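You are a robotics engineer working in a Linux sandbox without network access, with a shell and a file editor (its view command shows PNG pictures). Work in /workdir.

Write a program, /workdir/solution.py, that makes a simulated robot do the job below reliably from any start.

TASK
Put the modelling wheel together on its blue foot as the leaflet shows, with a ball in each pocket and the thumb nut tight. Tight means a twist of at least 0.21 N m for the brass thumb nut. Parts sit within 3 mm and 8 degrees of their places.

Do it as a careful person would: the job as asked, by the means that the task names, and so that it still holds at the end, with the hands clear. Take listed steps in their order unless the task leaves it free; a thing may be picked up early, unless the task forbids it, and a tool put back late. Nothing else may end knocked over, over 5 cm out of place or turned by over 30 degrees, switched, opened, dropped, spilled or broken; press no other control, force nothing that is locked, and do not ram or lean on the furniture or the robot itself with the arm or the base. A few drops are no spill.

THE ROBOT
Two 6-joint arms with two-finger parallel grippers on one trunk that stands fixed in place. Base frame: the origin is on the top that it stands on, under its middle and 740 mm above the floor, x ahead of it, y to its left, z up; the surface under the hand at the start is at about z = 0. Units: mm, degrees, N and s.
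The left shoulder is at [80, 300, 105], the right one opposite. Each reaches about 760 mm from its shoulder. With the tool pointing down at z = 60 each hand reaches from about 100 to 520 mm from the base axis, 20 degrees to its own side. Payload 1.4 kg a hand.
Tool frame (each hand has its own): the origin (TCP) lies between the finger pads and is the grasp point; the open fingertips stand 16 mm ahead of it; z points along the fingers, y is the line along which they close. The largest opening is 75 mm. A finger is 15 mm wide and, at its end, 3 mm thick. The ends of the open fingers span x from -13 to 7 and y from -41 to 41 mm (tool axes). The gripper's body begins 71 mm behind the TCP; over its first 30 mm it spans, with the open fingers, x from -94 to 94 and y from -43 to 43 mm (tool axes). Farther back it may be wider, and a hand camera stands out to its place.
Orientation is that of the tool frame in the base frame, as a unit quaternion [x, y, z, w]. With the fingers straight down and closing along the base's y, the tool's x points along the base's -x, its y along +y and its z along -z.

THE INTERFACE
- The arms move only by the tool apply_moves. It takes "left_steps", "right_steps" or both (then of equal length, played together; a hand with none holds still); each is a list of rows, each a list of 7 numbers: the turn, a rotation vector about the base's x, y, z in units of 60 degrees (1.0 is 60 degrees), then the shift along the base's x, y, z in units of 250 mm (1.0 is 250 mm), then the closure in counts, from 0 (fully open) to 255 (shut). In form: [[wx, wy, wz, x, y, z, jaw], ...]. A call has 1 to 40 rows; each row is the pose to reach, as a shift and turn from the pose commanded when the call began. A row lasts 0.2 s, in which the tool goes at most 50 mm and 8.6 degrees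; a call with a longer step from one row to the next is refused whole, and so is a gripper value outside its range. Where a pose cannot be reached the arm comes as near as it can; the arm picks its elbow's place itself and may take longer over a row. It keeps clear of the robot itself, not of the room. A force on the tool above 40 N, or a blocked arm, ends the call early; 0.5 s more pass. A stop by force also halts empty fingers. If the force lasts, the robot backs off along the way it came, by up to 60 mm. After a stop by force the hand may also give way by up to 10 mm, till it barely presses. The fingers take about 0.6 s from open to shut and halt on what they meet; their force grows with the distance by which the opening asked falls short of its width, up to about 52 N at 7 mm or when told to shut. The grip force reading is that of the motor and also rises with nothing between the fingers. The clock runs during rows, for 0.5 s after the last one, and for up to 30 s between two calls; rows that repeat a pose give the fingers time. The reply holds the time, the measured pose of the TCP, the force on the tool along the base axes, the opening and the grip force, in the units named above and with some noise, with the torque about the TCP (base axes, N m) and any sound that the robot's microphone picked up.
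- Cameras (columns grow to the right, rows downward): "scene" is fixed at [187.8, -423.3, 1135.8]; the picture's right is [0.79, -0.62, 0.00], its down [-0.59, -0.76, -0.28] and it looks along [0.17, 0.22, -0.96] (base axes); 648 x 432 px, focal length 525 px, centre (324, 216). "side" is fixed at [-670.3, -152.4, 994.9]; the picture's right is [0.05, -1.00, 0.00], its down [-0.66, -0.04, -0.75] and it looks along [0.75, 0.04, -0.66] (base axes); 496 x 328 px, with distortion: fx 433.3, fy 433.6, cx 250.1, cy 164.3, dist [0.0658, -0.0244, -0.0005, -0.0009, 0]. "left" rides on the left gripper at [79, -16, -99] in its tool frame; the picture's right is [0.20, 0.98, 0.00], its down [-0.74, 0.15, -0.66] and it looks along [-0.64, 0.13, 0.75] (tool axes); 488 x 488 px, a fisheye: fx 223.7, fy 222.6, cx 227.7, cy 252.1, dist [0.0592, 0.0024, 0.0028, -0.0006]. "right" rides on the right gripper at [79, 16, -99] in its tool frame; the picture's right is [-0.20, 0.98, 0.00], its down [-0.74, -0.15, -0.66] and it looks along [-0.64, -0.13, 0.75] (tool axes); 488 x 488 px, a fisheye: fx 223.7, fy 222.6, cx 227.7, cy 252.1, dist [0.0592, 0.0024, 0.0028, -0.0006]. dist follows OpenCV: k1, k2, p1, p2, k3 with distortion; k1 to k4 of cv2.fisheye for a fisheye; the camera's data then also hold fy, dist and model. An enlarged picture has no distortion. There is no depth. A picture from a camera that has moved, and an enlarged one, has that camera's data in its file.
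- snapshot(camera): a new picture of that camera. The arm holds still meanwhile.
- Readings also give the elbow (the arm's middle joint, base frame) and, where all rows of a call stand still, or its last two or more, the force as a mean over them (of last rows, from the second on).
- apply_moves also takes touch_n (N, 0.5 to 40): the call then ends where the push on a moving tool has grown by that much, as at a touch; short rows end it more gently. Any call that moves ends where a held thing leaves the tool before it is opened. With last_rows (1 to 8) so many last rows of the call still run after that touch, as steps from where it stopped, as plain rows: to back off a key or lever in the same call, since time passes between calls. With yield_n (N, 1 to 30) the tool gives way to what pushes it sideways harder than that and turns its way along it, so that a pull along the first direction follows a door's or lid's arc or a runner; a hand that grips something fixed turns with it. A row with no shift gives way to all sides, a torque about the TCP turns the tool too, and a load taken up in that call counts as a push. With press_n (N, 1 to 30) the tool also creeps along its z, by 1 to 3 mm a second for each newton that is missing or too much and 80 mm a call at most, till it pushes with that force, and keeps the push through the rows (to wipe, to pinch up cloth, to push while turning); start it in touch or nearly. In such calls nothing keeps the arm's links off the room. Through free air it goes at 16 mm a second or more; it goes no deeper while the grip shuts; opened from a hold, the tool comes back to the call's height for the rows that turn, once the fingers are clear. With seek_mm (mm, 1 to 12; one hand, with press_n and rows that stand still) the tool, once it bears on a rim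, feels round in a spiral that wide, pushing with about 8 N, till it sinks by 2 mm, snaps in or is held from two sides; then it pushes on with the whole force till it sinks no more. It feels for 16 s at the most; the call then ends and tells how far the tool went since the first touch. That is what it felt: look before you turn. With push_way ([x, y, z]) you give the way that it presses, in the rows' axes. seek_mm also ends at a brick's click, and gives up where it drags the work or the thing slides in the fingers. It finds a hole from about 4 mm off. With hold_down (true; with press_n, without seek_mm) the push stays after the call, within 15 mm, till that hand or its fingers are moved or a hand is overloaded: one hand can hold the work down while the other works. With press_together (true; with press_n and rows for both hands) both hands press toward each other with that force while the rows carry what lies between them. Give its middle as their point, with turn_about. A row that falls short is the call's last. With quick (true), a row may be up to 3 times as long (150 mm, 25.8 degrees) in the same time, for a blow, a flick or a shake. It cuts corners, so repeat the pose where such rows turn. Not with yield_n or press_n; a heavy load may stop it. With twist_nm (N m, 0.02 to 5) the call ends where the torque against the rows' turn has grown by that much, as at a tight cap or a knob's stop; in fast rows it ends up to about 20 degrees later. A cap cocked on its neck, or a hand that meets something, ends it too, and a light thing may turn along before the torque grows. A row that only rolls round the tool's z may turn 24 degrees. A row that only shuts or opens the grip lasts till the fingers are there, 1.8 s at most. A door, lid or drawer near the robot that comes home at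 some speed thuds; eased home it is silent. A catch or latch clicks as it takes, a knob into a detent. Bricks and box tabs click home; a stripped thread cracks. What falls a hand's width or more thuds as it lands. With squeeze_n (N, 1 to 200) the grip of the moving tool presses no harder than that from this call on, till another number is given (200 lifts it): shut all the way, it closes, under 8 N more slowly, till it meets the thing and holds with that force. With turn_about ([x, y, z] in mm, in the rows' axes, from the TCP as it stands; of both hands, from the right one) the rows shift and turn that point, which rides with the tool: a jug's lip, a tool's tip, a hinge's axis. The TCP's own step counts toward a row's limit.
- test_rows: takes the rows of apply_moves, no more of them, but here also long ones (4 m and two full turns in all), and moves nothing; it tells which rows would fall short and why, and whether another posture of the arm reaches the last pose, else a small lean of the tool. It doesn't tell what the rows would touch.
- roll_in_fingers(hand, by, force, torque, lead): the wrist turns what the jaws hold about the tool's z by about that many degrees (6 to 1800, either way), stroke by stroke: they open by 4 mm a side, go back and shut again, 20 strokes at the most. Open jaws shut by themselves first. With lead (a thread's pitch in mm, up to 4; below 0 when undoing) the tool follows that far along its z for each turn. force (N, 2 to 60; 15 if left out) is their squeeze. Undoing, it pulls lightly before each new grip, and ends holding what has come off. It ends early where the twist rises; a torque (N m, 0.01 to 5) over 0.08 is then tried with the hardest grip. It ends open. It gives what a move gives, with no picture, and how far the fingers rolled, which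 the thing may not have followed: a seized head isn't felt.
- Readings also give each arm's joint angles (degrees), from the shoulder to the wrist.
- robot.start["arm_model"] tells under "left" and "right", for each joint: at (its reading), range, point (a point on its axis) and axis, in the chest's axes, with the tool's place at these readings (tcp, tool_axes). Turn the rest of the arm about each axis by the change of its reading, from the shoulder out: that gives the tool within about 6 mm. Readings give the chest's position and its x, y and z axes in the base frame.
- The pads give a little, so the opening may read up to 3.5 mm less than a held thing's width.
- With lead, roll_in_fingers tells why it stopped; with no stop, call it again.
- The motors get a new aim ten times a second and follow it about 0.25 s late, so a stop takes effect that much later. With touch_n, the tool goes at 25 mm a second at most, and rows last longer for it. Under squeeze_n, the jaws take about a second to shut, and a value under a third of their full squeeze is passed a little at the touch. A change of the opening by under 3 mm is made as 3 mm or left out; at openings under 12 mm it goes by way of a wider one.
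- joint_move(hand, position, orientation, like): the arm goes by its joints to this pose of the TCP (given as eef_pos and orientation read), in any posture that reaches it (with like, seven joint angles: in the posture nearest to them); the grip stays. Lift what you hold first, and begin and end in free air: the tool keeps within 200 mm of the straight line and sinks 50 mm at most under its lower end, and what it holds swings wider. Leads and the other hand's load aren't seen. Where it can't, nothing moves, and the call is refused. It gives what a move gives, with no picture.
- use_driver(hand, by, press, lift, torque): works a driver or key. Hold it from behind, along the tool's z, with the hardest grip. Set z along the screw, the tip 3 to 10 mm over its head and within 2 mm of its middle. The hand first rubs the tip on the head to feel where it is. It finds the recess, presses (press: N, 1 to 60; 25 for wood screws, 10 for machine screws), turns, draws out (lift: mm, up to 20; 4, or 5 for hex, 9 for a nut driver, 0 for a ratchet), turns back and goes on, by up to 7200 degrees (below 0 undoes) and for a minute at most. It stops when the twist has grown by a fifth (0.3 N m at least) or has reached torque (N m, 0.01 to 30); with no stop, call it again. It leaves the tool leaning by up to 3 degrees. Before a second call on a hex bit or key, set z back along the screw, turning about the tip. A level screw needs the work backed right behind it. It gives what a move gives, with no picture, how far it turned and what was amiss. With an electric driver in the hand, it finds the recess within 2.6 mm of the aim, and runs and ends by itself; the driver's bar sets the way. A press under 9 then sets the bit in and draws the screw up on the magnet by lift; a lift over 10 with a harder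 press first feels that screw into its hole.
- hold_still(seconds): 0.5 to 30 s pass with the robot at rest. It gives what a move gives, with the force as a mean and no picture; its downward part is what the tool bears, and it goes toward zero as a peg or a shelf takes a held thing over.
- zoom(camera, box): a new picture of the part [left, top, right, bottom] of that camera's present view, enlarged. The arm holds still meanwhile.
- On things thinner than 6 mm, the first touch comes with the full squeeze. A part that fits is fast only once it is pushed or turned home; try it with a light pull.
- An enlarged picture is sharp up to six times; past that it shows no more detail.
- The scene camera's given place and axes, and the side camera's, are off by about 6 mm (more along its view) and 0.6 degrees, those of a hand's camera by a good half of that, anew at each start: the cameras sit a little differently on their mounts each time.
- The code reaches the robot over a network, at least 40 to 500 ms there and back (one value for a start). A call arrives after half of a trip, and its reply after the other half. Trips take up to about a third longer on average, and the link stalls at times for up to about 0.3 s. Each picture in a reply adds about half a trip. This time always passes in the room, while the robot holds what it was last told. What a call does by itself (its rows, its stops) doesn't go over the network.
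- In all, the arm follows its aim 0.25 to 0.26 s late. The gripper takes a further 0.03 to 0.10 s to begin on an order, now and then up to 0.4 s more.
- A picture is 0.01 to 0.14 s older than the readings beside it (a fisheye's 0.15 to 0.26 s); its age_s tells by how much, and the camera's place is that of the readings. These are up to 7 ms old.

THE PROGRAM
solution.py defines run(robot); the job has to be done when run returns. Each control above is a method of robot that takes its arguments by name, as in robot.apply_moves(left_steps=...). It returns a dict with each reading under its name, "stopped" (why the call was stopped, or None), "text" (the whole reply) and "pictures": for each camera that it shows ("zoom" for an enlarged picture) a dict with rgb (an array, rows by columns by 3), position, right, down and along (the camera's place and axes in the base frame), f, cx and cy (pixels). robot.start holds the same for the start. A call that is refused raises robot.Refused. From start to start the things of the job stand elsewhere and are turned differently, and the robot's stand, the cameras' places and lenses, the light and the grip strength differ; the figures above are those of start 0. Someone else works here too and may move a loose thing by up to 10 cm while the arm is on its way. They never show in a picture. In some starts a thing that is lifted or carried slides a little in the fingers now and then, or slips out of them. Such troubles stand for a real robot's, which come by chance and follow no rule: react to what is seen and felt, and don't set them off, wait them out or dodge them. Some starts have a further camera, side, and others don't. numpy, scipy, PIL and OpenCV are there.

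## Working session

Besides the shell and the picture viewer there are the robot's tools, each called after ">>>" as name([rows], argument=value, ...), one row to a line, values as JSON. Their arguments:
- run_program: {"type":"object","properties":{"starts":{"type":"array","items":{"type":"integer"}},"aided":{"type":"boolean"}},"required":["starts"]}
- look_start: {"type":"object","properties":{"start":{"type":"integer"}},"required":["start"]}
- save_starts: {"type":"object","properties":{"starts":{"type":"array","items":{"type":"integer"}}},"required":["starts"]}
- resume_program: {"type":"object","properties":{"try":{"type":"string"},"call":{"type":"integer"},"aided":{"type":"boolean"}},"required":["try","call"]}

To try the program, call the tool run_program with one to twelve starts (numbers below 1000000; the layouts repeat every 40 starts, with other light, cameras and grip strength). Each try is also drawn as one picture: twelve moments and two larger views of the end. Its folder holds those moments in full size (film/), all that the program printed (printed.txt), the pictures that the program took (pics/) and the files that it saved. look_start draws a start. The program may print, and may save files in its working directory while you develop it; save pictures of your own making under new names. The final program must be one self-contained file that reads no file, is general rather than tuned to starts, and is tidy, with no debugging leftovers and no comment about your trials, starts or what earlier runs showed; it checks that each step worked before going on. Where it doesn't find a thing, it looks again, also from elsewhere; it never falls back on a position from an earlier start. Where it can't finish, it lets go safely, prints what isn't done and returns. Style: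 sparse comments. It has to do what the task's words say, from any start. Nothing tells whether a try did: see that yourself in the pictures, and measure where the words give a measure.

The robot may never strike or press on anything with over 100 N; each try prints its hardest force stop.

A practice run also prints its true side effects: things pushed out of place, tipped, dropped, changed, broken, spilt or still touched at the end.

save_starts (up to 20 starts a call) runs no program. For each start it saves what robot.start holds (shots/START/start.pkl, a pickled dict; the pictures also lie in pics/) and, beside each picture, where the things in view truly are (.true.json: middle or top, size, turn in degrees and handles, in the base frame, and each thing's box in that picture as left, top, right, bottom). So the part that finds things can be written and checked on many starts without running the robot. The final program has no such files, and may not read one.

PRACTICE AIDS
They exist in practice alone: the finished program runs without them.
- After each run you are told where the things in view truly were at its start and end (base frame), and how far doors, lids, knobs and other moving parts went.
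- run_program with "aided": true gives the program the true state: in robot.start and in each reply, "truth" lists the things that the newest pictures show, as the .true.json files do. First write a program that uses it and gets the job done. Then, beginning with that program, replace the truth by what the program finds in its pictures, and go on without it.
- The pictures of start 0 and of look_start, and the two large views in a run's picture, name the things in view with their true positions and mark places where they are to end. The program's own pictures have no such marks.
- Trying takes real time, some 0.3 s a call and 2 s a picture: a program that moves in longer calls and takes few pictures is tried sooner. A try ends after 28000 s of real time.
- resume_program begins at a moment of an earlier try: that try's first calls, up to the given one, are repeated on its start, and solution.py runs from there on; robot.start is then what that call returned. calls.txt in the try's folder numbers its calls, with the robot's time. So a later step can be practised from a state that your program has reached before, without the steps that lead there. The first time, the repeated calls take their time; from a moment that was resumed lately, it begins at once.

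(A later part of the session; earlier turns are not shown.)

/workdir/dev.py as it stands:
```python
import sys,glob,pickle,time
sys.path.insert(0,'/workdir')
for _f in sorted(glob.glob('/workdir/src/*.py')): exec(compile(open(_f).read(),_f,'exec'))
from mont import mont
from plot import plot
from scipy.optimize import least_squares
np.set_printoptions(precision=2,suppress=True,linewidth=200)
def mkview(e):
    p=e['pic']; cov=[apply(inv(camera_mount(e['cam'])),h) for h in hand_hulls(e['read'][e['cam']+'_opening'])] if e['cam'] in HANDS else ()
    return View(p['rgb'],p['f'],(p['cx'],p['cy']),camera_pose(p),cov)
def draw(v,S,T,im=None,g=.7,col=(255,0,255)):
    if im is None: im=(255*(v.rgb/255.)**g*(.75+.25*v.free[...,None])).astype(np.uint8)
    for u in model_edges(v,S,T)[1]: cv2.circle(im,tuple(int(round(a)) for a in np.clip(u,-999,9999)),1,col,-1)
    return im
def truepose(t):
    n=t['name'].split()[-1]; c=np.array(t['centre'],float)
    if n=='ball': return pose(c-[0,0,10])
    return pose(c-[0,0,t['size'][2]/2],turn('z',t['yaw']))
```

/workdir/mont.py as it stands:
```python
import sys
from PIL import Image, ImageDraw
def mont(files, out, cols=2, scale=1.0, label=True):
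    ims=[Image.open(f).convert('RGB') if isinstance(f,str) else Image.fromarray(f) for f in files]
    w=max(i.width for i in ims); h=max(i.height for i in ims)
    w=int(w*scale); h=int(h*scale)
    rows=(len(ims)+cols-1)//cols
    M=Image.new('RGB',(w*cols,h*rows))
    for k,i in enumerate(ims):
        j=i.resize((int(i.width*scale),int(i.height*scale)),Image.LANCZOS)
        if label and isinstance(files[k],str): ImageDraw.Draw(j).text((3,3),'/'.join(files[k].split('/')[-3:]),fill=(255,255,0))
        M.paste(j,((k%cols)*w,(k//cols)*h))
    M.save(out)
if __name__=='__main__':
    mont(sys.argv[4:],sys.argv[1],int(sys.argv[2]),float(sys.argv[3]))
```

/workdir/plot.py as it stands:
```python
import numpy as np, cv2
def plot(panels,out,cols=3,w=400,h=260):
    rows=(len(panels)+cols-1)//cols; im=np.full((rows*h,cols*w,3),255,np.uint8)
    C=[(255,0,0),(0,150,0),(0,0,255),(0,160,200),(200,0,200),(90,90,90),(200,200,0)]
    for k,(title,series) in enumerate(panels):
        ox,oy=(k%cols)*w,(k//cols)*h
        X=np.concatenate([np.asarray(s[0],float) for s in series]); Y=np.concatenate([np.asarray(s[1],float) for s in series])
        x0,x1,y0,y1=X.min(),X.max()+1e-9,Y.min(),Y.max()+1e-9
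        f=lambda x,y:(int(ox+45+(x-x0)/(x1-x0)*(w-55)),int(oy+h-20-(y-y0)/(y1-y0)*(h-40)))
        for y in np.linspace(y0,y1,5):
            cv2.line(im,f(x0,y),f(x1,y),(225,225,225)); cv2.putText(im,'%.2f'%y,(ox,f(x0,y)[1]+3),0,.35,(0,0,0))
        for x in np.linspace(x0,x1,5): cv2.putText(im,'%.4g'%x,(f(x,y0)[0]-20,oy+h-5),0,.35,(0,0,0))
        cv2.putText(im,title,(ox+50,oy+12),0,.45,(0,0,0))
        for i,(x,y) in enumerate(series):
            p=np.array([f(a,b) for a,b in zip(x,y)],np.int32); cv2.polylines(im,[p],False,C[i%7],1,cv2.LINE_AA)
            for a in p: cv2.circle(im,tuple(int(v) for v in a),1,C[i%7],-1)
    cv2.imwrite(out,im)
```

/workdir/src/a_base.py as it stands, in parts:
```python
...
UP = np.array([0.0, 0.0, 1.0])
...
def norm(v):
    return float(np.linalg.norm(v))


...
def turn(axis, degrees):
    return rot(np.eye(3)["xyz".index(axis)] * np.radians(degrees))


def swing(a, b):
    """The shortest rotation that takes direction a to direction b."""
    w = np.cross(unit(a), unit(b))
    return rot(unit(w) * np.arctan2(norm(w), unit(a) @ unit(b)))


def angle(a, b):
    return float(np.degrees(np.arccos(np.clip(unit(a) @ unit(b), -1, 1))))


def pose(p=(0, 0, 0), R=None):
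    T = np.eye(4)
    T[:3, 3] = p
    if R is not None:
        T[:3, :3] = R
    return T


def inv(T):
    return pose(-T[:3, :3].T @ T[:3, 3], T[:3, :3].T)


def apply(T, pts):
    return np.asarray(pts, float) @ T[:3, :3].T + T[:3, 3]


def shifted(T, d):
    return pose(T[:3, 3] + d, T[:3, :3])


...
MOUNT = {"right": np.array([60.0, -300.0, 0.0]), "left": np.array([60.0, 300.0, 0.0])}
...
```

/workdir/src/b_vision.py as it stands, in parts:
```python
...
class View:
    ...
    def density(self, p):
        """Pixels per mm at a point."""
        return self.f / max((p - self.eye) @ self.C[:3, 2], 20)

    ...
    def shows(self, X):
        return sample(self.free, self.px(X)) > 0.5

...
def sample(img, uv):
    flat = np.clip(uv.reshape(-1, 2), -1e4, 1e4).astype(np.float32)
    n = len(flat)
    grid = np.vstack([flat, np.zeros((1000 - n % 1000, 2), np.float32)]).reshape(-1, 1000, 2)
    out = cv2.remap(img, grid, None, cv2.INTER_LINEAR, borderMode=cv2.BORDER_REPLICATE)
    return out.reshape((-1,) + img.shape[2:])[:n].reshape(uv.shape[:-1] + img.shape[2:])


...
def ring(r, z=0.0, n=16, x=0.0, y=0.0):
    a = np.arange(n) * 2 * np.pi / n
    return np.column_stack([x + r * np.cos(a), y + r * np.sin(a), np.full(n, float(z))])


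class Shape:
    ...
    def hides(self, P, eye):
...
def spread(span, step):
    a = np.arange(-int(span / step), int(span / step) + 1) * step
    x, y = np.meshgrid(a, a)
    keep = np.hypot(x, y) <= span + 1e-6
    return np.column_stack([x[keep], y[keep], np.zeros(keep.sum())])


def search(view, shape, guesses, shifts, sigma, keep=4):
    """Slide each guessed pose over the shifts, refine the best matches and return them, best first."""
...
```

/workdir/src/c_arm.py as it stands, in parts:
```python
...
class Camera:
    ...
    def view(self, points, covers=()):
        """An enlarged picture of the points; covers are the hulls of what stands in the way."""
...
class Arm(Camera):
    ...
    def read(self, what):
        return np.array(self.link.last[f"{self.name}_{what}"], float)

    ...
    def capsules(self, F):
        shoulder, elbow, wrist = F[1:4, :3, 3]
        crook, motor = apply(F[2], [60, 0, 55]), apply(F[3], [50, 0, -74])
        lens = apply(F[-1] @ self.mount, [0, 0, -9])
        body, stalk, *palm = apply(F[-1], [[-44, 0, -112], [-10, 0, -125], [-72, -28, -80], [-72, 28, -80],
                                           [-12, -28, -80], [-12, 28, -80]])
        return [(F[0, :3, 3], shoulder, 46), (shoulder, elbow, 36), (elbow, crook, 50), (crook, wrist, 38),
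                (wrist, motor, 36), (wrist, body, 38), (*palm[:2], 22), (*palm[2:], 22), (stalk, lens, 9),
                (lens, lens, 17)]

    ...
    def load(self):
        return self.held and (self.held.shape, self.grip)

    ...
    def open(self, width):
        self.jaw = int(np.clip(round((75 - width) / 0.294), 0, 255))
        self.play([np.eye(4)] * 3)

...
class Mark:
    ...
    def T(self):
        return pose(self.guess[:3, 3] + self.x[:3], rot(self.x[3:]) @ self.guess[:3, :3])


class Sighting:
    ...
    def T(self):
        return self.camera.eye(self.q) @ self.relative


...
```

View /workdir/tmp/a.png

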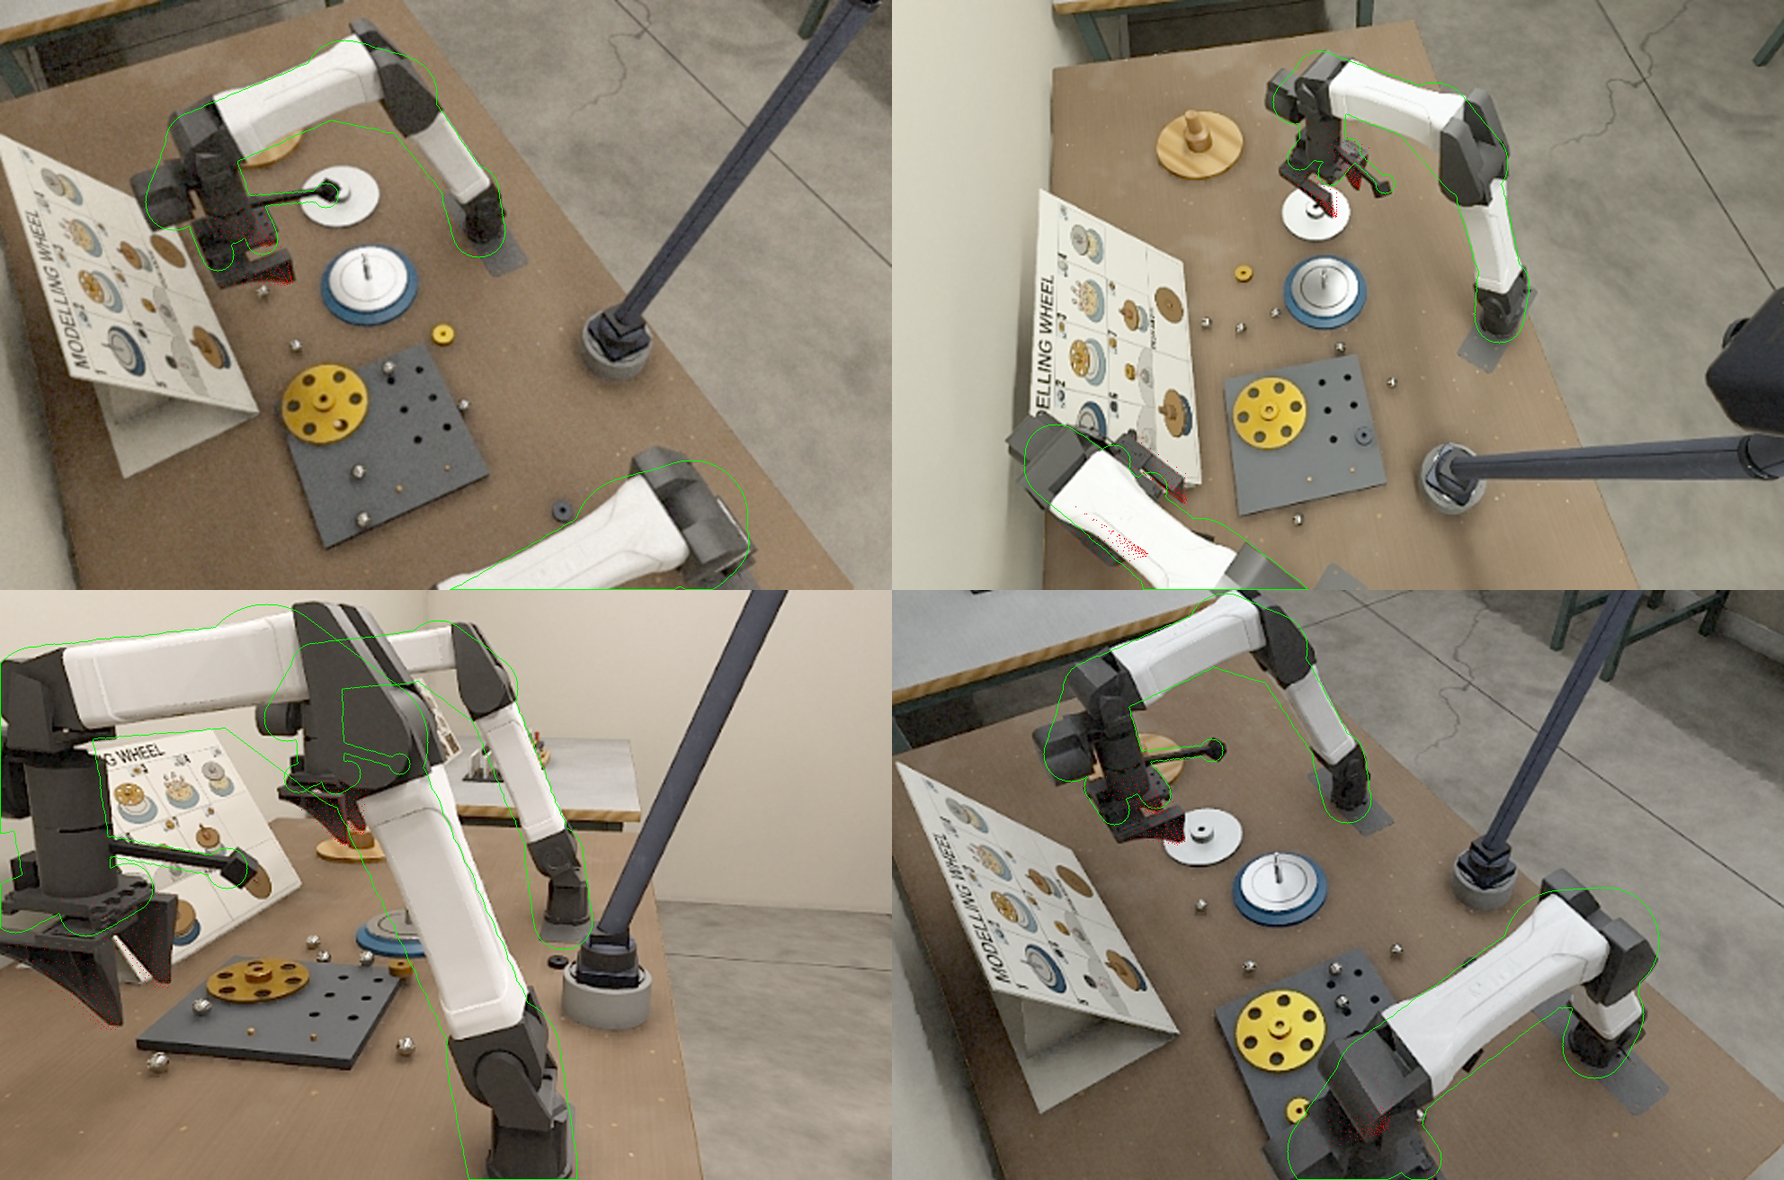

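```bash
cd /workdir && sed -i 's/apply(F\[2\], \[60, 0, 55\]), apply(F\[3\], \[50, 0, -74\])/apply(F[2], [45, 0, 62]), apply(F[3], [62, 0, -74])/; s/(wrist, motor, 36)/(wrist, motor, 38)/' src/c_arm.py && cat > src/d_world.py <<'E'


# ---------------------------------------------------------------- finding things by colour and shape

class Paint:
    """A thing's colour as ranges of red/green, blue/green and green, where it shows and where it must end."""

    def __init__(self, ranges, inside, outside, spins=(0,)):
        self.ranges, self.inside, self.outside, self.spins = np.array(ranges), np.vstack(inside), outside, spins

    def matches(self, rgb):
        r, g, b = np.moveaxis(rgb + 4, -1, 0)
        return np.all([(v > low) & (v < high) for v, (low, high) in zip((r / g, b / g, g), self.ranges)], 0)


BRASS = [(0.97, 2.2), (0, 0.52), (35, 300)]
PALE = [(0.92, 1.22), (0.74, 1.12), (95, 300)]
PAINTS = {
    "foot": Paint([(0.3, 0.9), (1.02, 2), (18, 230)], [ring(72, 12, 24)], ring(50, 22)),
    "cage": Paint(BRASS, [ring(27, 7), ring(56, 7)], ring(75, 7)),
    "plate": Paint(PALE, [ring(35, 8), ring(58, 8)], ring(84, 8)),
    "top": Paint([(1.08, 1.7), (0.34, 0.64), (75, 250)], [ring(55, 12), ring(80, 12)], ring(108, 12)),
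    "nut": Paint(BRASS, [ring(10, 12), ring(10, 0), ring(15.4, 6)], ring(24, 6)),
    "collar": Paint([(0.7, 1.35), (0.7, 1.4), (0, 62)], [ring(9, 9), ring(9, 0), ring(14.1, 4.5)], ring(23, 4)),
    "ball": Paint([(0.88, 1.32), (0.7, 1.15), (50, 300)], [ring(2, 12), ring(4, 12)], ring(18, 10)),
    "board": Paint([(0.78, 1.15), (0.86, 1.3), (30, 150)], [ring(50, 14), ring(100, 14), np.multiply(BOARD, 0.88)],
                   ring(132, 14, 4), range(0, 90, 6)),
    "leaflet": Paint(PALE, [np.linspace([-190, y, z], [190, y, z], 9) for y, z in ((-88, 16), (-50, 88))],
                     np.vstack([np.linspace([-190, -118, 0], [190, -118, 0], 4), [[-235, -88, 16], [235, -88, 16]] * 2]),
                     range(-180, 1, 6)),
}
SMALL = ("ball", "collar", "nut")


def glints(view, p):
    """Where the picture has small spots much brighter than their surroundings."""
    size = int(np.clip(14 * view.density(p), 5, 121)) | 1
    pale = view.img.min(2)
    around = cv2.morphologyEx(pale, cv2.MORPH_OPEN, np.ones((size, size), np.uint8))
    return (pale > 1.35 * around + 35) & (pale > 0.72 * view.img.max(2))


def belief(view, kind, fit):
    """How well a fit looks like the thing, from 0 to 1."""
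    shape, paint = SHAPES[kind], PAINTS[kind]
    points = paint.inside if shape.sphere else paint.inside[~shape.hides(paint.inside, apply(inv(fit.T), view.eye))]
    colours = view.colours(apply(fit.T, points))
    if len(colours) < 3 or paint.matches(colours).mean() < 0.4:
        return 0.0
    if shape.sphere:
        disc = apply(fit.T, 10 * UP) + spread(7.5, 0.7) @ swing(UP, view.eye - fit.p).T
        if sample(glints(view, fit.p).astype(np.float32), view.px(disc)).mean() < 0.02:
            return 0.0
        return min(fit.quality + 0.25, 1) * fit.seen ** 0.3
    return fit.quality * fit.seen ** 0.3


def tilted(shape, p, heading, tilt):
    """A disc resting on its rim at the height of p, with its top turned toward the heading."""
    R = turn("z", heading) @ turn("y", tilt)
    middle = p + UP * (shape.radius * np.sin(np.radians(tilt)) + shape.height / 2 * R[2, 2])
    return pose(middle - R[:, 2] * shape.height / 2, R)


def tilt_of(T):
    return angle(T[:3, 2], UP)


def upright(T, z):
    return pose([T[0, 3], T[1, 3], z], swing(T[:3, 2], UP) @ T[:3, :3])


def examine(view, kind, T, span):
    """The best fit near a rough pose, lying flat or, where that fits badly, tilted; and the belief in it."""
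    shape = SHAPES[kind]
    spins = {"cage": range(-30, 30, 6), "leaflet": range(-6, 7, 2),
             "board": [a + b for a in range(0, 360, 90) for b in range(-4, 5, 2)]}.get(kind, [0])

    def best(poses, spins, wobble):
        guesses = [P @ pose(R=turn("z", a)) for P in poses for a in spins]
        fits = search(view, shape, guesses, spread(span, shape.grain), [span, span, 2 + wobble / 5, wobble, wobble, 8])
        return max(((belief(view, kind, fit), fit) for fit in fits), key=lambda m: m[0], default=(0.0, None))

    flat = best([T], spins, 0.01 if shape.sphere else 0.7)
    if flat[0] > 0.8 or kind not in ("cage", "plate", "collar", "nut"):
        return flat
    tilts = (25, 50, 70, 90) if kind in SMALL else (13,)
    leaning = best([tilted(shape, T[:3, 3], a, t) for a in range(0, 360, 24) for t in tilts], spins[::2], 10)
    return leaning if leaning[0] > flat[0] + 0.1 else flat


def detect(view, kind, spots, most):
    """Things of a kind on or near the spots, as (belief, fit), best first."""
    shape, paint = SHAPES[kind], PAINTS[kind]
    spots = spots[view.shows(spots)] if kind in SMALL else spots
    if len(spots) == 0:
        return []
    mask = (glints(view, spots.mean(0)) if shape.sphere else paint.matches(view.img)) * view.free

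    def share(points, spin):
        return sample(mask, view.px(spots[:, None] + points @ turn("z", spin).T)).mean(1)

    scores = np.array([share(paint.inside, a) - 0.7 * share(paint.outside, a) for a in paint.spins])
    found = []
    for _ in range(most):
        a, i = np.unravel_index(scores.argmax(), scores.shape)
        if scores[a, i] < 0.15:
            break
        scores[:, np.linalg.norm(spots - spots[i], axis=1) < min(shape.radius + 6, 80)] = 0
        found.append(examine(view, kind, pose(spots[i], turn("z", paint.spins[a])), 7 + shape.radius / 6))
    return sorted((m for m in found if m[0] > 0.4), key=lambda m: -m[0])


# ---------------------------------------------------------------- what stands on the table

class Thing:
    def __init__(self, kind, T):
        self.kind, self.shape, self.T, self.mark = kind, SHAPES[kind], T, None

    @property
    def p(self):
        return self.T[:3, 3]

    def room(self, P, r=0.0, steep=1.0):
        return self.shape.room(apply(inv(self.T), P), r, steep)


POST = [(np.zeros(3), 35 * UP, 58), (35 * UP, 85 * UP, 46), (70 * UP, np.array([-240.0, 0, 780]), 28)]


def capsule_room(P, r, capsules):
    gaps = []
    for a, b, radius in capsules:
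        t = np.clip((P - a) @ (b - a) / ((b - a) @ (b - a) + 1e-9), 0, 1)
        gaps.append(np.linalg.norm(P - a - t[..., None] * (b - a), axis=-1) - radius - r)
    return np.min(gaps, 0)


def beads(capsules):
    """Capsules as rows of balls: their middles and radii."""
    return np.vstack([np.linspace(a, b, 6) for a, b, _ in capsules]), np.repeat([c[2] for c in capsules], 6)


class World:
    """The things that have been found and are not in a hand."""

    def __init__(self):
        self.things, self.wall = [], None

    def all(self, kind):
        return [thing for thing in self.things if thing.kind == kind]

    def one(self, kind):
        return next(iter(self.all(kind)), None)

    def floor(self, P, kind):
        """Height of what a thing of this kind would lie on at the points."""
        P = np.asarray(P, float)
        z = np.zeros(P.shape[:-1])
        for thing in self.things:
            Q = apply(inv(thing.T), P)
            if thing.kind == "board" and kind not in ("foot", "board", "leaflet"):
                z = np.maximum(z, 14 * np.all(np.abs(Q[..., :2]) < BOARD[2][:2], -1))
            for r, _, top, *_ in thing.shape.solids if kind in SMALL else ():
                z = np.maximum(z, (thing.p[2] + top) * (r > 50) * (np.linalg.norm(Q[..., :2], axis=-1) < r))
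        return z

    def spots(self, kind, centre, span):
        """Places round the centre where a thing of this kind could lie."""
        P = centre * np.array([1, 1, 0]) + spread(span, np.clip(SHAPES[kind].radius / 5, 2.5, 16))
        P[:, 2] = self.floor(P, kind)
        free = capsule_room(P, 0, POST[:1] + [(p, p, 42) for p in MOUNT.values()]) > 0
        for leaflet in self.all("leaflet"):
            free &= (leaflet.room(P + UP) > 0) & (apply(inv(leaflet.T), P)[:, 1] < 150)
        return P[free]
E
cat > exp/b2.py <<'E'
exec(open('/workdir/dev.py').read())
bad=[]
for s in (0,1,3,5,9,11,12,13,15,17,18):
    log,tr=pickle.load(open(f'runs/006_start{s}/log.pkl','rb'))
    W=World(); v=mkview([e for e in log if e['tag'][0]=='snap'][0]); out=[]; t0=time.time()
    def near(kind,f):
        c=apply(f.T,[0,0,SHAPES[kind].height/2])
        return min([(norm((c-t['centre'])[:2]),t['yaw'],t['tilt']) for t in tr if t['name'].endswith(kind)],default=(999,0,0))
    for kind in ('leaflet','board','foot','plate','top','cage'):
        F=detect(v,kind,W.spots(kind,np.array([450,-150,0]),680),4)
        out.append(kind+' '+' '.join(f"{b:.2f}/{near(kind,f)[0]:.0f}"+(f"/y{np.degrees(np.arctan2(f.T[1,0],f.T[0,0]))-near(kind,f)[1]:.0f}" if kind in('leaflet','board') else '')+(f'/t{tilt_of(f.T):.0f}' if tilt_of(f.T)>3 else '') for b,f in F))
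        if F: W.things.append(Thing(kind,F[0][1].T))
    print(s,' | '.join(out),round(time.time()-t0,1)); t0=time.time()
    for kind in SMALL:
        good={};wrong=[]
        for e in log:
            if e['tag'][0]!='tile': continue
            v=mkview(e); sp=W.spots(kind,W.one('board').p if W.one('board') else np.array([300,0,0]),450)
            for b,f in detect(v,kind,sp,10 if kind=='ball' else 3):
                d=near(kind,f)
                if d[0]<32: good.setdefault(d[1:],[]).append(f"{b:.2f}"+(f"/t{tilt_of(f.T):.0f}" if tilt_of(f.T)>3 else ''))
                else:
                    wrong.append((round(b,2),*f.p.round().tolist())); u=v.px(f.p).astype(int); bad.append(cv2.resize(cv2.getRectSubPix(draw(v,SHAPES[kind],shifted(f.T,[999,0,0])),(70,70),tuple(map(float,u))),(140,140)))
        print('   ',kind,len(good),[' '.join(g) for g in good.values()],'WRONG',wrong,round(time.time()-t0,1))
if bad: mont(bad[:60],'tmp/a.png',12,1)
E
python exp/b2.py
```

```text
0 leaflet 0.89/10/y-0 0.49/779/y-0 0.46/593/y-2 | board 0.55/57/y-0 | foot 0.92/14 | plate 0.98/14 0.69/228/t15 | top 0.92/16 | cage 0.98/12 1.8
    ball 6 ['0.85 0.92', '1.00 1.00', '1.00', '1.00', '0.88', '0.83'] WRONG [(0.88, 322.0, 95.0, 21.0), (0.71, 479.0, 342.0, 0.0), (0.6, 59.0, 387.0, 0.0), (0.6, 5.0, 361.0, 0.0), (0.56, 425.0, 311.0, -0.0), (0.5, 492.0, 341.0, 0.0), (0.48, 480.0, 333.0, 0.0), (0.46, 488.0, 327.0, 0.0), (0.71, 558.0, 256.0, 0.0), (0.69, 479.0, 342.0, 0.0), (0.67, 517.0, 303.0, -0.0), (0.6, 425.0, 311.0, -0.0), (0.56, 421.0, 78.0, 0.0), (0.56, 396.0, 102.0, 0.0), (0.54, 543.0, -39.0, -0.0), (0.52, 575.0, -65.0, 0.0), (0.5, 480.0, 333.0, 0.0), (0.88, 260.0, 32.0, 21.0), (0.88, 249.0, 76.0, 21.0), (0.85, 322.0, 95.0, 21.0), (0.85, 279.0, 104.0, 21.0), (0.58, -59.0, 21.0, -0.0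), (0.57, 8.0, 376.0, -0.0), (0.54, -57.0, -5.0, -0.0), (0.67, 375.0, -228.0, 22.0), (0.6, 292.0, -174.0, 21.0), (0.56, 347.0, -237.0, 21.0), (0.54, 396.0, -190.0, 21.0), (0.5, 304.0, -218.0, 21.0), (0.5, 395.0, -170.0, 21.0), (0.6, 7.0, -267.0, 0.0), (0.58, -57.0, -5.0, -0.0), (0.54, -73.0, 18.0, -0.0), (0.63, 7.0, -267.0, -0.0)] 5.7
    collar 1 ['0.65/t28 0.68/t33'] WRONG [(0.5, 21.0, 359.0, 11.0), (0.45, 65.0, 372.0, -0.0), (0.69, 333.0, 100.0, 34.0), (0.68, 334.0, 112.0, 13.0), (0.52, 334.0, 48.0, 21.0), (0.83, 24.0, 332.0, 11.0), (0.4, 15.0, 356.0, 0.0), (0.54, 232.0, -90.0, 28.0), (0.63, -65.0, -221.0, 13.0), (0.43, 36.0, -261.0, 6.0), (0.71, 7.0, -342.0, 14.0), (0.62, 26.0, -268.0, 14.0), (0.42, 51.0, -339.0, 0.0)] 8.2
    nut 1 ['0.97 0.92 0.45/t75'] WRONG [(0.49, 301.0, 107.0, 33.0), (0.52, 337.0, 68.0, 36.0), (0.49, 301.0, 107.0, 33.0), (0.6, 232.0, 49.0, 37.0), (0.53, 337.0, 68.0, 36.0), (0.52, 279.0, 3.0, 35.0)] 10.4
1 leaflet 0.94/30/y0 | board 0.89/15/y-0 | foot 0.92/14 | plate 0.96/14 0.64/200/t17 | top 0.85/15 | cage 0.96/16 1.8
    ball 6 ['0.75 0.73 0.79 0.77 0.73 0.71 0.79', '0.79 0.90', '0.78 0.92', '0.83', '0.83', '0.75'] WRONG [(0.71, 755.0, -152.0, 0.0), (0.69, 757.0, -150.0, 0.0), (0.67, 759.0, -205.0, 0.0), (0.6, 700.0, -127.0, 0.0), (0.54, 534.0, -281.0, -0.0), (0.54, 529.0, -241.0, -0.0), (0.5, 539.0, -251.0, 0.0), (0.71, 270.0, -334.0, 22.0), (0.56, 534.0, -272.0, 0.0), (0.56, 333.0, -312.0, 22.0), (0.49, 542.0, -446.0, 0.0), (0.71, 8.0, 65.0, 0.0), (0.6, 53.0, 9.0, -0.0), (0.6, 26.0, 48.0, 0.0), (0.54, 59.0, 39.0, -0.0), (0.52, 53.0, 5.0, -0.0), (0.48, 50.0, -13.0, 0.0), (0.6, 140.0, -337.0, 0.0), (0.6, 262.0, -462.0, 8.0), (0.49, 47.0, -21.0, -0.0), (0.6, 265.0, -469.0, 8.0)] 5.8
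    collar 1 ['0.98'] WRONG [(0.52, 451.0, 69.0, 14.0), (0.41, 440.0, 67.0, 25.0), (0.62, 429.0, 4.0, 20.0), (0.53, 453.0, 70.0, 14.0), (0.46, 452.0, 71.0, 14.0), (0.66, 436.0, 7.0, 14.0), (0.61, 454.0, 71.0, 20.0), (0.46, 171.0, -248.0, 11.0), (0.5, 532.0, -451.0, 13.0), (0.69, -37.0, 75.0, 13.0), (0.67, -17.0, 62.0, 13.0), (0.59, 41.0, 32.0, 14.0), (0.68, 161.0, -306.0, 14.0), (0.59, 62.0, -225.0, 14.0), (0.49, 217.0, -326.0, 13.0)] 8.6
    nut 1 ['0.94'] WRONG [(0.64, 476.0, -128.0, 36.0), (0.6, 450.0, -69.0, 36.0), (0.58, 480.0, -109.0, 36.0), (0.55, 374.0, -130.0, 36.0), (0.48, 461.0, -151.0, 37.0), (0.42, 548.0, -444.0, 14.0)] 10.3
3 leaflet 0.95/9/y0 0.54/783/y34 | board  | foot 0.95/8 | plate 0.99/9 0.49/172 | top 0.93/11 | cage 0.99/10 1.9
    ball 6 ['0.98 0.90', '0.96', '0.98', '0.81 0.88', '1.00 1.00', '0.85'] WRONG [(0.54, 470.0, -350.0, 7.0), (0.52, 483.0, -348.0, 7.0), (0.52, 474.0, -347.0, 7.0), (0.5, 480.0, -359.0, 7.0), (0.79, -18.0, -309.0, 0.0), (0.54, 721.0, -116.0, -0.0), (0.67, 437.0, -225.0, 21.0), (0.67, 481.0, -357.0, 7.0), (0.65, 364.0, -163.0, 21.0), (0.62, 470.0, -351.0, 7.0), (0.58, 480.0, -342.0, 7.0), (0.5, 637.0, -63.0, 0.0), (0.47, 632.0, -41.0, -0.0), (0.69, -45.0, 52.0, 0.0), (0.65, -48.0, -40.0, -0.0), (0.58, -23.0, 50.0, -0.0), (0.67, 721.0, 146.0, -0.0), (0.66, 698.0, 178.0, -0.0), (0.65, 703.0, 161.0, 0.0), (0.6, 709.0, 168.0, 0.0), (0.6, 661.0, -11.0, 0.0), (0.53, 658.0, -63.0, 0.0), (0.6, 460.0, 242.0, -0.0), (0.6, 510.0, 61.0, 0.0), (0.6, 648.0, 0.0, -0.0), (0.6, 585.0, 245.0, -0.0), (0.58, 695.0, 150.0, 0.0), (0.56, 464.0, 99.0, 0.0), (0.48, 615.0, -34.0, -0.0), (0.69, 279.0, 184.0, 0.0), (0.58, 39.0, 348.0, 0.0), (0.55, -26.0, 46.0, 0.0), (0.48, -7.0, 62.0, 0.0)] 6.0
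    collar 1 ['1.00'] WRONG [(0.71, 56.0, -352.0, 14.0), (0.7, 42.0, -356.0, 13.0), (0.67, 11.0, -295.0, 13.0), (0.83, 365.0, -34.0, 14.0), (0.76, 392.0, -62.0, -0.0), (0.63, -132.0, 36.0, 14.0), (0.61, -108.0, 32.0, 14.0), (0.57, -75.0, 28.0, 14.0), (0.63, 706.0, 186.0, 13.0), (0.76, 679.0, 208.0, 13.0), (0.71, 263.0, 109.0, -0.0), (0.69, 659.0, 225.0, 13.0), (0.62, 21.0, 320.0, 13.0), (0.58, 51.0, 358.0, 13.0), (0.46, -0.0, 312.0, -0.0)] 8.7
    nut 1 ['0.41/t22'] WRONG [(0.6, 321.0, -7.0, 23.0), (0.6, 362.0, 1.0, 23.0), (0.55, 267.0, 10.0, 15.0), (0.56, 363.0, 1.0, 23.0), (0.56, 314.0, -17.0, 23.0), (0.52, 289.0, 22.0, 22.0), (0.55, 286.0, 45.0, 22.0), (0.51, 261.0, 42.0, 15.0)] 10.4
5 leaflet 0.84/10/y0 0.46/724/y-26 | board 0.85/12/y0 | foot 0.96/12 | plate 0.97/11 0.47/207 | top 0.96/11 | cage 0.97/11 1.8
    ball 6 ['0.84 0.92', '0.98 0.96', '0.92 0.77 0.75', '0.79', '0.71', '1.00 1.00'] WRONG [(0.58, -88.0, -378.0, -0.0), (0.44, -7.0, -375.0, 0.0), (0.6, -21.0, -48.0, -0.0), (0.58, -38.0, -44.0, 0.0), (0.5, -49.0, -39.0, 0.0), (0.46, -68.0, -27.0, 0.0), (0.71, 554.0, 32.0, -0.0), (0.69, 552.0, -272.0, 8.0), (0.67, 581.0, 1.0, -0.0), (0.65, 513.0, 27.0, 0.0), (0.65, 538.0, -281.0, 8.0), (0.6, 545.0, -284.0, 8.0), (0.56, 513.0, -101.0, 0.0), (0.44, 552.0, -146.0, 0.0), (0.69, 554.0, 32.0, -0.0), (0.67, 513.0, 27.0, -0.0), (0.61, 548.0, 84.0, 0.0)] 4.5
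    collar 1 ['0.97'] WRONG [(0.66, -4.0, -304.0, 13.0), (0.79, -11.0, -300.0, 13.0), (0.74, -152.0, 24.0, 14.0), (0.43, 33.0, -223.0, 6.0), (0.9, -193.0, 42.0, 14.0), (0.64, 268.0, -31.0, 20.0), (0.41, 324.0, -74.0, 32.0), (0.61, 266.0, -31.0, 14.0), (0.47, 284.0, 14.0, 14.0)] 7.3
    nut 1 ['0.90'] WRONG [(0.6, 318.0, -103.0, 36.0), (0.58, 319.0, -115.0, 36.0), (0.52, 318.0, -103.0, 36.0), (0.49, 319.0, -90.0, 29.0), (0.63, 390.0, -147.0, 37.0), (0.56, 320.0, -94.0, 36.0), (0.55, 393.0, -66.0, 37.0), (0.6, 392.0, -66.0, 37.0), (0.55, 320.0, -94.0, 36.0)] 9.3
9 leaflet 0.77/14/y1 0.48/440/y4 | board 0.97/15/y1 0.59/63/y1 0.40/139/y1 | foot 0.95/12 | plate 0.97/14 0.62/260 | top 0.98/18 | cage 0.95/14 1.9
    ball 6 ['0.98', '0.77', '0.77', '1.00', '0.85 0.83', '0.85'] WRONG [(0.5, 553.0, -297.0, 0.0), (0.65, 261.0, -179.0, 21.0), (0.54, 560.0, -281.0, -0.0), (0.46, 562.0, -242.0, -0.0), (0.73, -89.0, 30.0, -0.0), (0.65, -34.0, 46.0, -0.0), (0.62, -25.0, 47.0, -0.0), (0.58, -55.0, -41.0, 0.0), (0.54, -78.0, -23.0, -0.0), (0.52, 11.0, 336.0, 0.0), (0.7, 590.0, -238.0, -0.0), (0.68, 592.0, -237.0, 0.0), (0.62, 605.0, -217.0, 0.0), (0.56, 599.0, -264.0, 0.0), (0.54, 560.0, -282.0, 0.0), (0.48, 607.0, -260.0, -0.0), (0.85, 420.0, -72.0, -0.0), (0.65, 604.0, -215.0, 0.0), (0.58, 592.0, -240.0, -0.0), (0.56, 569.0, -31.0, -0.0), (0.52, 567.0, -96.0, -0.0), (0.52, 554.0, -298.0, 0.0), (0.5, 474.0, 73.0, 14.0), (0.5, 472.0, 20.0, 14.0), (0.71, 471.0, 186.0, 14.0), (0.56, 6.0, 337.0, 0.0)] 4.8
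    collar 1 ['0.99'] WRONG [(0.6, 80.0, -236.0, 6.0), (0.53, 80.0, -276.0, 0.0), (0.51, 75.0, -246.0, 13.0), (0.57, 79.0, -200.0, 6.0), (0.56, 80.0, -246.0, 13.0), (0.55, 41.0, -203.0, 6.0), (0.8, -13.0, 314.0, 13.0), (0.6, 90.0, 247.0, 13.0), (0.58, -47.0, 41.0, 14.0), (0.43, 433.0, 90.0, 27.0), (0.65, 63.0, 397.0, 13.0), (0.61, 7.0, 318.0, 13.0), (0.44, 73.0, 354.0, -0.0)] 7.1
    nut 1 ['0.95'] WRONG [(0.46, 563.0, -271.0, -0.0), (0.45, 575.0, -286.0, 6.0), (0.68, 578.0, -278.0, 15.0), (0.68, 577.0, -261.0, 15.0), (0.68, 615.0, -236.0, 16.0), (0.65, 578.0, -282.0, 15.0), (0.61, 449.0, 20.0, 36.0), (0.5, 413.0, 94.0, 36.0), (0.5, 404.0, 105.0, 36.0)] 9.2
11 leaflet 0.72/19/y-1 0.50/119/y-1 | board 0.97/18/y-0 | foot 0.94/19 | plate 0.97/21 0.63/196 0.45/450/t16 | top 0.89/22 | cage 0.98/19 1.7
    ball 6 ['1.00', '1.00', '0.94 0.90', '0.96', '0.83', '0.79'] WRONG [(0.77, 634.0, 240.0, -0.0), (0.69, 559.0, 339.0, -0.0), (0.67, 593.0, 297.0, -0.0), (0.65, 498.0, 314.0, 0.0), (0.62, 570.0, 235.0, -0.0), (0.51, 433.0, 93.0, -0.0), (0.48, 567.0, 321.0, 0.0), (0.69, 670.0, 197.0, -0.0), (0.65, 633.0, 240.0, -0.0), (0.62, 593.0, 297.0, 0.0), (0.62, 633.0, 239.0, 0.0), (0.6, 430.0, 105.0, 0.0), (0.58, 463.0, 71.0, 0.0), (0.52, 588.0, -80.0, 0.0), (0.46, 560.0, -46.0, -0.0), (0.46, 449.0, 91.0, 0.0), (0.56, 69.0, 393.0, 0.0), (0.77, 376.0, -215.0, 21.0), (0.6, 380.0, -266.0, 21.0), (0.6, 320.0, -220.0, 21.0), (0.6, 322.0, -201.0, 21.0), (0.56, 360.0, -268.0, 21.0), (0.54, 420.0, -240.0, 21.0), (0.48, 426.0, -213.0, 21.0), (0.7, 521.0, -325.0, 7.0), (0.58, -50.0, -26.0, 0.0), (0.56, -59.0, -3.0, 0.0), (0.56, -62.0, 11.0, -0.0), (0.54, -71.0, 35.0, -0.0), (0.54, -35.0, -252.0, -0.0), (0.52, -35.0, -252.0, -0.0)] 5.9
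    collar 1 ['0.77 0.98'] WRONG [(0.63, 384.0, 1.0, 28.0), (0.49, 351.0, 24.0, 21.0), (0.58, 14.0, 282.0, 14.0), (0.42, 67.0, 370.0, -0.0), (0.6, 274.0, -50.0, 25.0), (0.43, 320.0, -9.0, 26.0), (0.58, -37.0, -189.0, 13.0), (0.57, -7.0, -230.0, 14.0), (0.45, -9.0, -237.0, 14.0), (0.42, 47.0, -348.0, 6.0)] 8.6
    nut 1 ['0.96'] WRONG [(0.51, 316.0, 82.0, 32.0), (0.5, 351.0, 49.0, 35.0), (0.47, 352.0, 45.0, 35.0), (0.42, 335.0, 72.0, 27.0), (0.63, 296.0, -21.0, 35.0), (0.5, 315.0, 83.0, 32.0), (0.52, 351.0, 50.0, 35.0), (0.52, 294.0, -20.0, 35.0), (0.48, 352.0, -0.0, 36.0)] 10.6
12 leaflet 0.78/4/y0 0.44/577/y-2 | board  | foot 0.95/5 | plate 0.96/4 0.56/218 | top 0.92/5 | cage 0.97/2 2.0
    ball 6 ['0.85 0.79', '0.92', '0.83', '0.79 0.85 0.80 0.60', '0.75', '0.94'] WRONG [(0.71, 461.0, 416.0, 0.0), (0.67, 461.0, 413.0, 0.0), (0.62, 408.0, 385.0, 0.0), (0.52, 480.0, 367.0, 0.0), (0.52, 74.0, 370.0, -0.0), (0.46, 26.0, 356.0, -0.0), (0.75, 540.0, 333.0, -0.0), (0.71, 498.0, 379.0, 0.0), (0.69, 676.0, 252.0, 0.0), (0.65, 461.0, 416.0, -0.0), (0.54, 560.0, 16.0, -0.0), (0.54, 527.0, 47.0, 0.0), (0.54, 375.0, 186.0, 0.0), (0.54, 397.0, 174.0, 0.0), (0.5, 415.0, 149.0, -0.0), (0.54, 22.0, 346.0, 0.0), (0.79, 328.0, -148.0, 21.0), (0.67, 341.0, -200.0, 21.0), (0.65, 436.0, -332.0, 7.0), (0.65, 273.0, -143.0, 21.0), (0.56, 309.0, -201.0, 21.0), (0.56, 272.0, -168.0, 21.0), (0.56, 373.0, -159.0, 21.0), (0.66, 432.0, -331.0, 7.0)] 5.9
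    collar 1 ['0.95 0.95'] WRONG [(0.64, 89.0, 354.0, 14.0), (0.56, 53.0, 341.0, 11.0), (0.52, 208.0, 236.0, 13.0), (0.69, 308.0, 141.0, 20.0), (0.79, 225.0, 240.0, 13.0), (0.55, 224.0, -15.0, -0.0), (0.55, 242.0, -37.0, 14.0), (0.45, -65.0, 53.0, 11.0), (0.41, 37.0, -202.0, 0.0), (0.58, 86.0, -347.0, 14.0)] 8.5
    nut 1 ['0.96'] WRONG [(0.49, 289.0, 141.0, 22.0), (0.5, 313.0, 113.0, 22.0), (0.41, 588.0, 317.0, 0.0), (0.56, 209.0, 92.0, 23.0), (0.51, 241.0, 136.0, 22.0), (0.49, 308.0, 71.0, 23.0)] 10.4
13 leaflet 0.86/2/y-0 0.42/184/y81 | board 0.59/51/y1 0.56/49/y0 | foot 0.95/3 | plate 0.94/2 0.56/189 | top 0.93/2 | cage 0.98/3 2.0
    ball 6 ['0.81 0.73', '0.81', '0.81 0.69', '0.73', '0.96', '0.81'] WRONG [(0.71, 762.0, -24.0, 0.0), (0.69, 762.0, -78.0, 0.0), (0.65, 703.0, -3.0, -0.0), (0.58, 760.0, -44.0, 0.0), (0.56, 531.0, -163.0, -0.0), (0.54, 528.0, -123.0, -0.0), (0.52, 756.0, -73.0, 0.0), (0.52, 757.0, -31.0, 0.0), (0.77, 278.0, -183.0, 22.0), (0.65, 249.0, -224.0, 22.0), (0.6, 232.0, -145.0, 22.0), (0.6, 309.0, -217.0, 22.0), (0.56, 296.0, -132.0, 22.0), (0.48, 317.0, -207.0, 22.0), (0.42, 318.0, -151.0, 22.0), (0.75, -47.0, 23.0, 0.0), (0.65, -6.0, 64.0, 0.0), (0.62, 9.0, 49.0, -0.0), (0.46, 223.0, -195.0, 18.0)] 4.7
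    collar 1 ['0.98'] WRONG [(0.67, 462.0, 45.0, 34.0), (0.43, 548.0, 528.0, 0.0), (0.84, 476.0, 19.0, 13.0), (0.61, 461.0, 40.0, 34.0), (0.52, 473.0, 42.0, 13.0), (0.68, 297.0, 12.0, 6.0), (0.64, 312.0, 65.0, 20.0), (0.62, 396.0, -13.0, 13.0), (0.7, 415.0, -34.0, 13.0), (0.62, 461.0, 39.0, 34.0), (0.55, 299.0, 17.0, -0.0), (0.58, 112.0, 349.0, 14.0), (0.46, 78.0, 211.0, -0.0), (0.57, 194.0, -207.0, 13.0), (0.45, 216.0, -245.0, 13.0)] 7.4
    nut 1 ['0.94 0.94'] WRONG [(0.61, 446.0, 25.0, 36.0), (0.53, 449.0, 63.0, 33.0), (0.62, 452.0, 25.0, 15.0), (0.54, 448.0, 31.0, 36.0), (0.56, 445.0, 24.0, 36.0), (0.47, 419.0, 6.0, 28.0), (0.62, 445.0, 23.0, 35.0)] 9.1
15 leaflet 0.96/8/y-0 0.45/479/y-3 | board 0.91/5/y-0 | foot 0.96/5 | plate 0.95/4 0.55/235 | top 0.91/7 | cage 0.96/11/t12 1.9
    ball 5 ['0.71', '1.00 0.93', '0.75 0.88', '0.86 1.00', '0.81'] WRONG [(0.48, 78.0, 368.0, -0.0), (1.0, 791.0, 88.0, 0.0), (0.79, 720.0, 69.0, -0.0), (0.73, 774.0, -109.0, 0.0), (0.65, 672.0, 82.0, 0.0), (0.65, 770.0, 13.0, 0.0), (0.56, 543.0, -84.0, 0.0), (0.54, 763.0, 122.0, -0.0), (0.52, 543.0, -60.0, 0.0), (0.69, 743.0, -172.0, -0.0), (0.6, 769.0, -123.0, -0.0), (0.56, 769.0, -131.0, -0.0), (0.65, -85.0, 105.0, 0.0), (0.6, -57.0, 22.0, -0.0), (0.6, 79.0, 369.0, 0.0), (0.75, 285.0, -240.0, 21.0), (0.73, 275.0, -240.0, 21.0), (0.56, 539.0, -106.0, -0.0), (0.52, 542.0, -54.0, 0.0)] 4.9
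    collar 1 ['0.89'] WRONG [(0.79, 93.0, 376.0, 14.0), (0.66, 43.0, 345.0, 11.0), (0.63, 95.0, 358.0, 14.0), (0.78, 458.0, 129.0, 33.0), (0.58, 458.0, 31.0, 14.0), (0.63, 89.0, 208.0, 14.0), (0.59, 96.0, 355.0, 14.0), (0.48, -47.0, 57.0, 13.0), (0.7, 351.0, -54.0, 13.0), (0.44, 235.0, -13.0, 0.0), (0.46, 48.0, -209.0, 13.0), (0.69, 115.0, -298.0, 14.0), (0.51, 18.0, -188.0, 14.0)] 7.6
    nut 1 ['0.96 0.45/t76'] WRONG [(0.54, 435.0, 221.0, 32.0), (0.48, 387.0, 180.0, 27.0)] 9.3
17 leaflet 0.99/17/y0 0.44/487/y-0 | board 0.92/9/y1 | foot 0.93/10 | plate 0.94/11 0.64/228/t16 | top 0.91/13 | cage 0.96/9/t16 2.1
    ball 6 ['0.86 1.00', '0.71', '0.79 0.79', '0.79', '0.79', '0.73'] WRONG [(0.81, 690.0, 53.0, -0.0), (0.71, 674.0, 231.0, 0.0), (0.69, 713.0, 194.0, 0.0), (0.62, 688.0, 223.0, 0.0), (0.58, 606.0, 16.0, 0.0), (0.56, 674.0, 225.0, 0.0), (0.56, 695.0, 199.0, -0.0), (0.52, 612.0, 214.0, -0.0), (0.5, 688.0, 215.0, 0.0), (0.5, 68.0, 375.0, -0.0), (0.73, 427.0, -241.0, 22.0), (0.67, 400.0, -253.0, 22.0), (0.56, 574.0, 36.0, -0.0), (0.56, 591.0, 9.0, -0.0), (0.56, 379.0, -255.0, 22.0), (0.62, -11.0, 54.0, 0.0), (0.6, 2.0, 64.0, 0.0), (0.58, -56.0, 13.0, -0.0), (0.48, 15.0, 52.0, 0.0), (0.46, 68.0, 375.0, 0.0), (0.67, 345.0, -178.0, 22.0), (0.67, 342.0, -186.0, 22.0), (0.66, 401.0, -253.0, 22.0), (0.62, 343.0, -208.0, 22.0), (0.6, 377.0, -254.0, 22.0), (0.56, 365.0, -249.0, 22.0)] 5.4
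    collar 1 ['0.97 0.65/t27'] WRONG [(0.61, 89.0, 365.0, 14.0), (0.68, 327.0, 105.0, 33.0), (0.67, 318.0, 42.0, 14.0), (0.68, 89.0, 363.0, 14.0), (0.57, -111.0, 90.0, 14.0), (0.57, -54.0, 52.0, 14.0), (0.77, 51.0, -257.0, 14.0), (0.62, 89.0, -271.0, 14.0), (0.58, 96.0, -324.0, 14.0)] 7.6
    nut 1 ['1.00 0.44/t94'] WRONG [(0.5, 626.0, 37.0, 7.0), (0.48, 587.0, 74.0, 6.0), (0.5, 293.0, 170.0, 36.0), (0.44, 346.0, 189.0, 35.0), (0.57, 587.0, 73.0, 6.0), (0.48, 626.0, 37.0, 7.0), (0.4, 370.0, 135.0, 27.0)] 9.6
18 leaflet 0.94/7/y0 0.46/509/y-0 | board  | foot 0.94/9 | plate 0.97/9 | top 0.94/9 | cage 0.77/16 1.7
    ball 5 ['1.00 1.00', '0.98', '0.96', '0.90', '0.82'] WRONG [(0.79, 653.0, -233.0, -0.0), (0.73, 653.0, -246.0, 0.0), (0.69, 656.0, -267.0, 0.0), (0.69, 533.0, -350.0, -0.0), (0.67, 646.0, -292.0, 0.0), (0.57, 537.0, -279.0, 0.0), (0.69, 535.0, 45.0, -0.0), (0.69, 653.0, -236.0, 0.0), (0.67, 641.0, -103.0, 0.0), (0.62, 704.0, 48.0, 0.0), (0.6, 536.0, -32.0, -0.0), (0.58, 534.0, -52.0, 0.0), (0.58, 534.0, -72.0, -0.0), (0.58, 443.0, 113.0, 0.0), (0.54, 535.0, -75.0, -0.0), (0.62, 214.0, -187.0, 21.0), (0.58, 536.0, -70.0, 0.0), (0.58, 287.0, -127.0, 21.0), (0.56, 533.0, -268.0, -0.0), (0.52, 321.0, -175.0, 21.0), (0.48, 530.0, -249.0, -0.0), (0.71, 242.0, -395.0, 8.0), (0.62, 234.0, -385.0, 7.0), (0.6, -33.0, -43.0, -0.0), (0.54, 184.0, 126.0, -0.0), (0.52, 48.0, -29.0, -0.0), (0.58, -31.0, -48.0, -0.0)] 5.6
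    collar 1 ['0.90'] WRONG [(0.6, 435.0, 65.0, 18.0), (0.49, 468.0, 117.0, 11.0), (0.41, 387.0, 75.0, 6.0), (0.44, 311.0, 36.0, 11.0), (0.66, 37.0, -180.0, 13.0), (0.41, 78.0, -223.0, 0.0), (0.41, 255.0, 157.0, 0.0), (0.65, 36.0, -155.0, 13.0), (0.49, 221.0, 150.0, 6.0), (0.7, -100.0, 41.0, 13.0)] 8.4
    nut 0 [] WRONG [(0.54, 590.0, -306.0, 15.0), (0.47, 441.0, -24.0, 19.0), (0.45, 434.0, -25.0, 19.0)] 10.1
```

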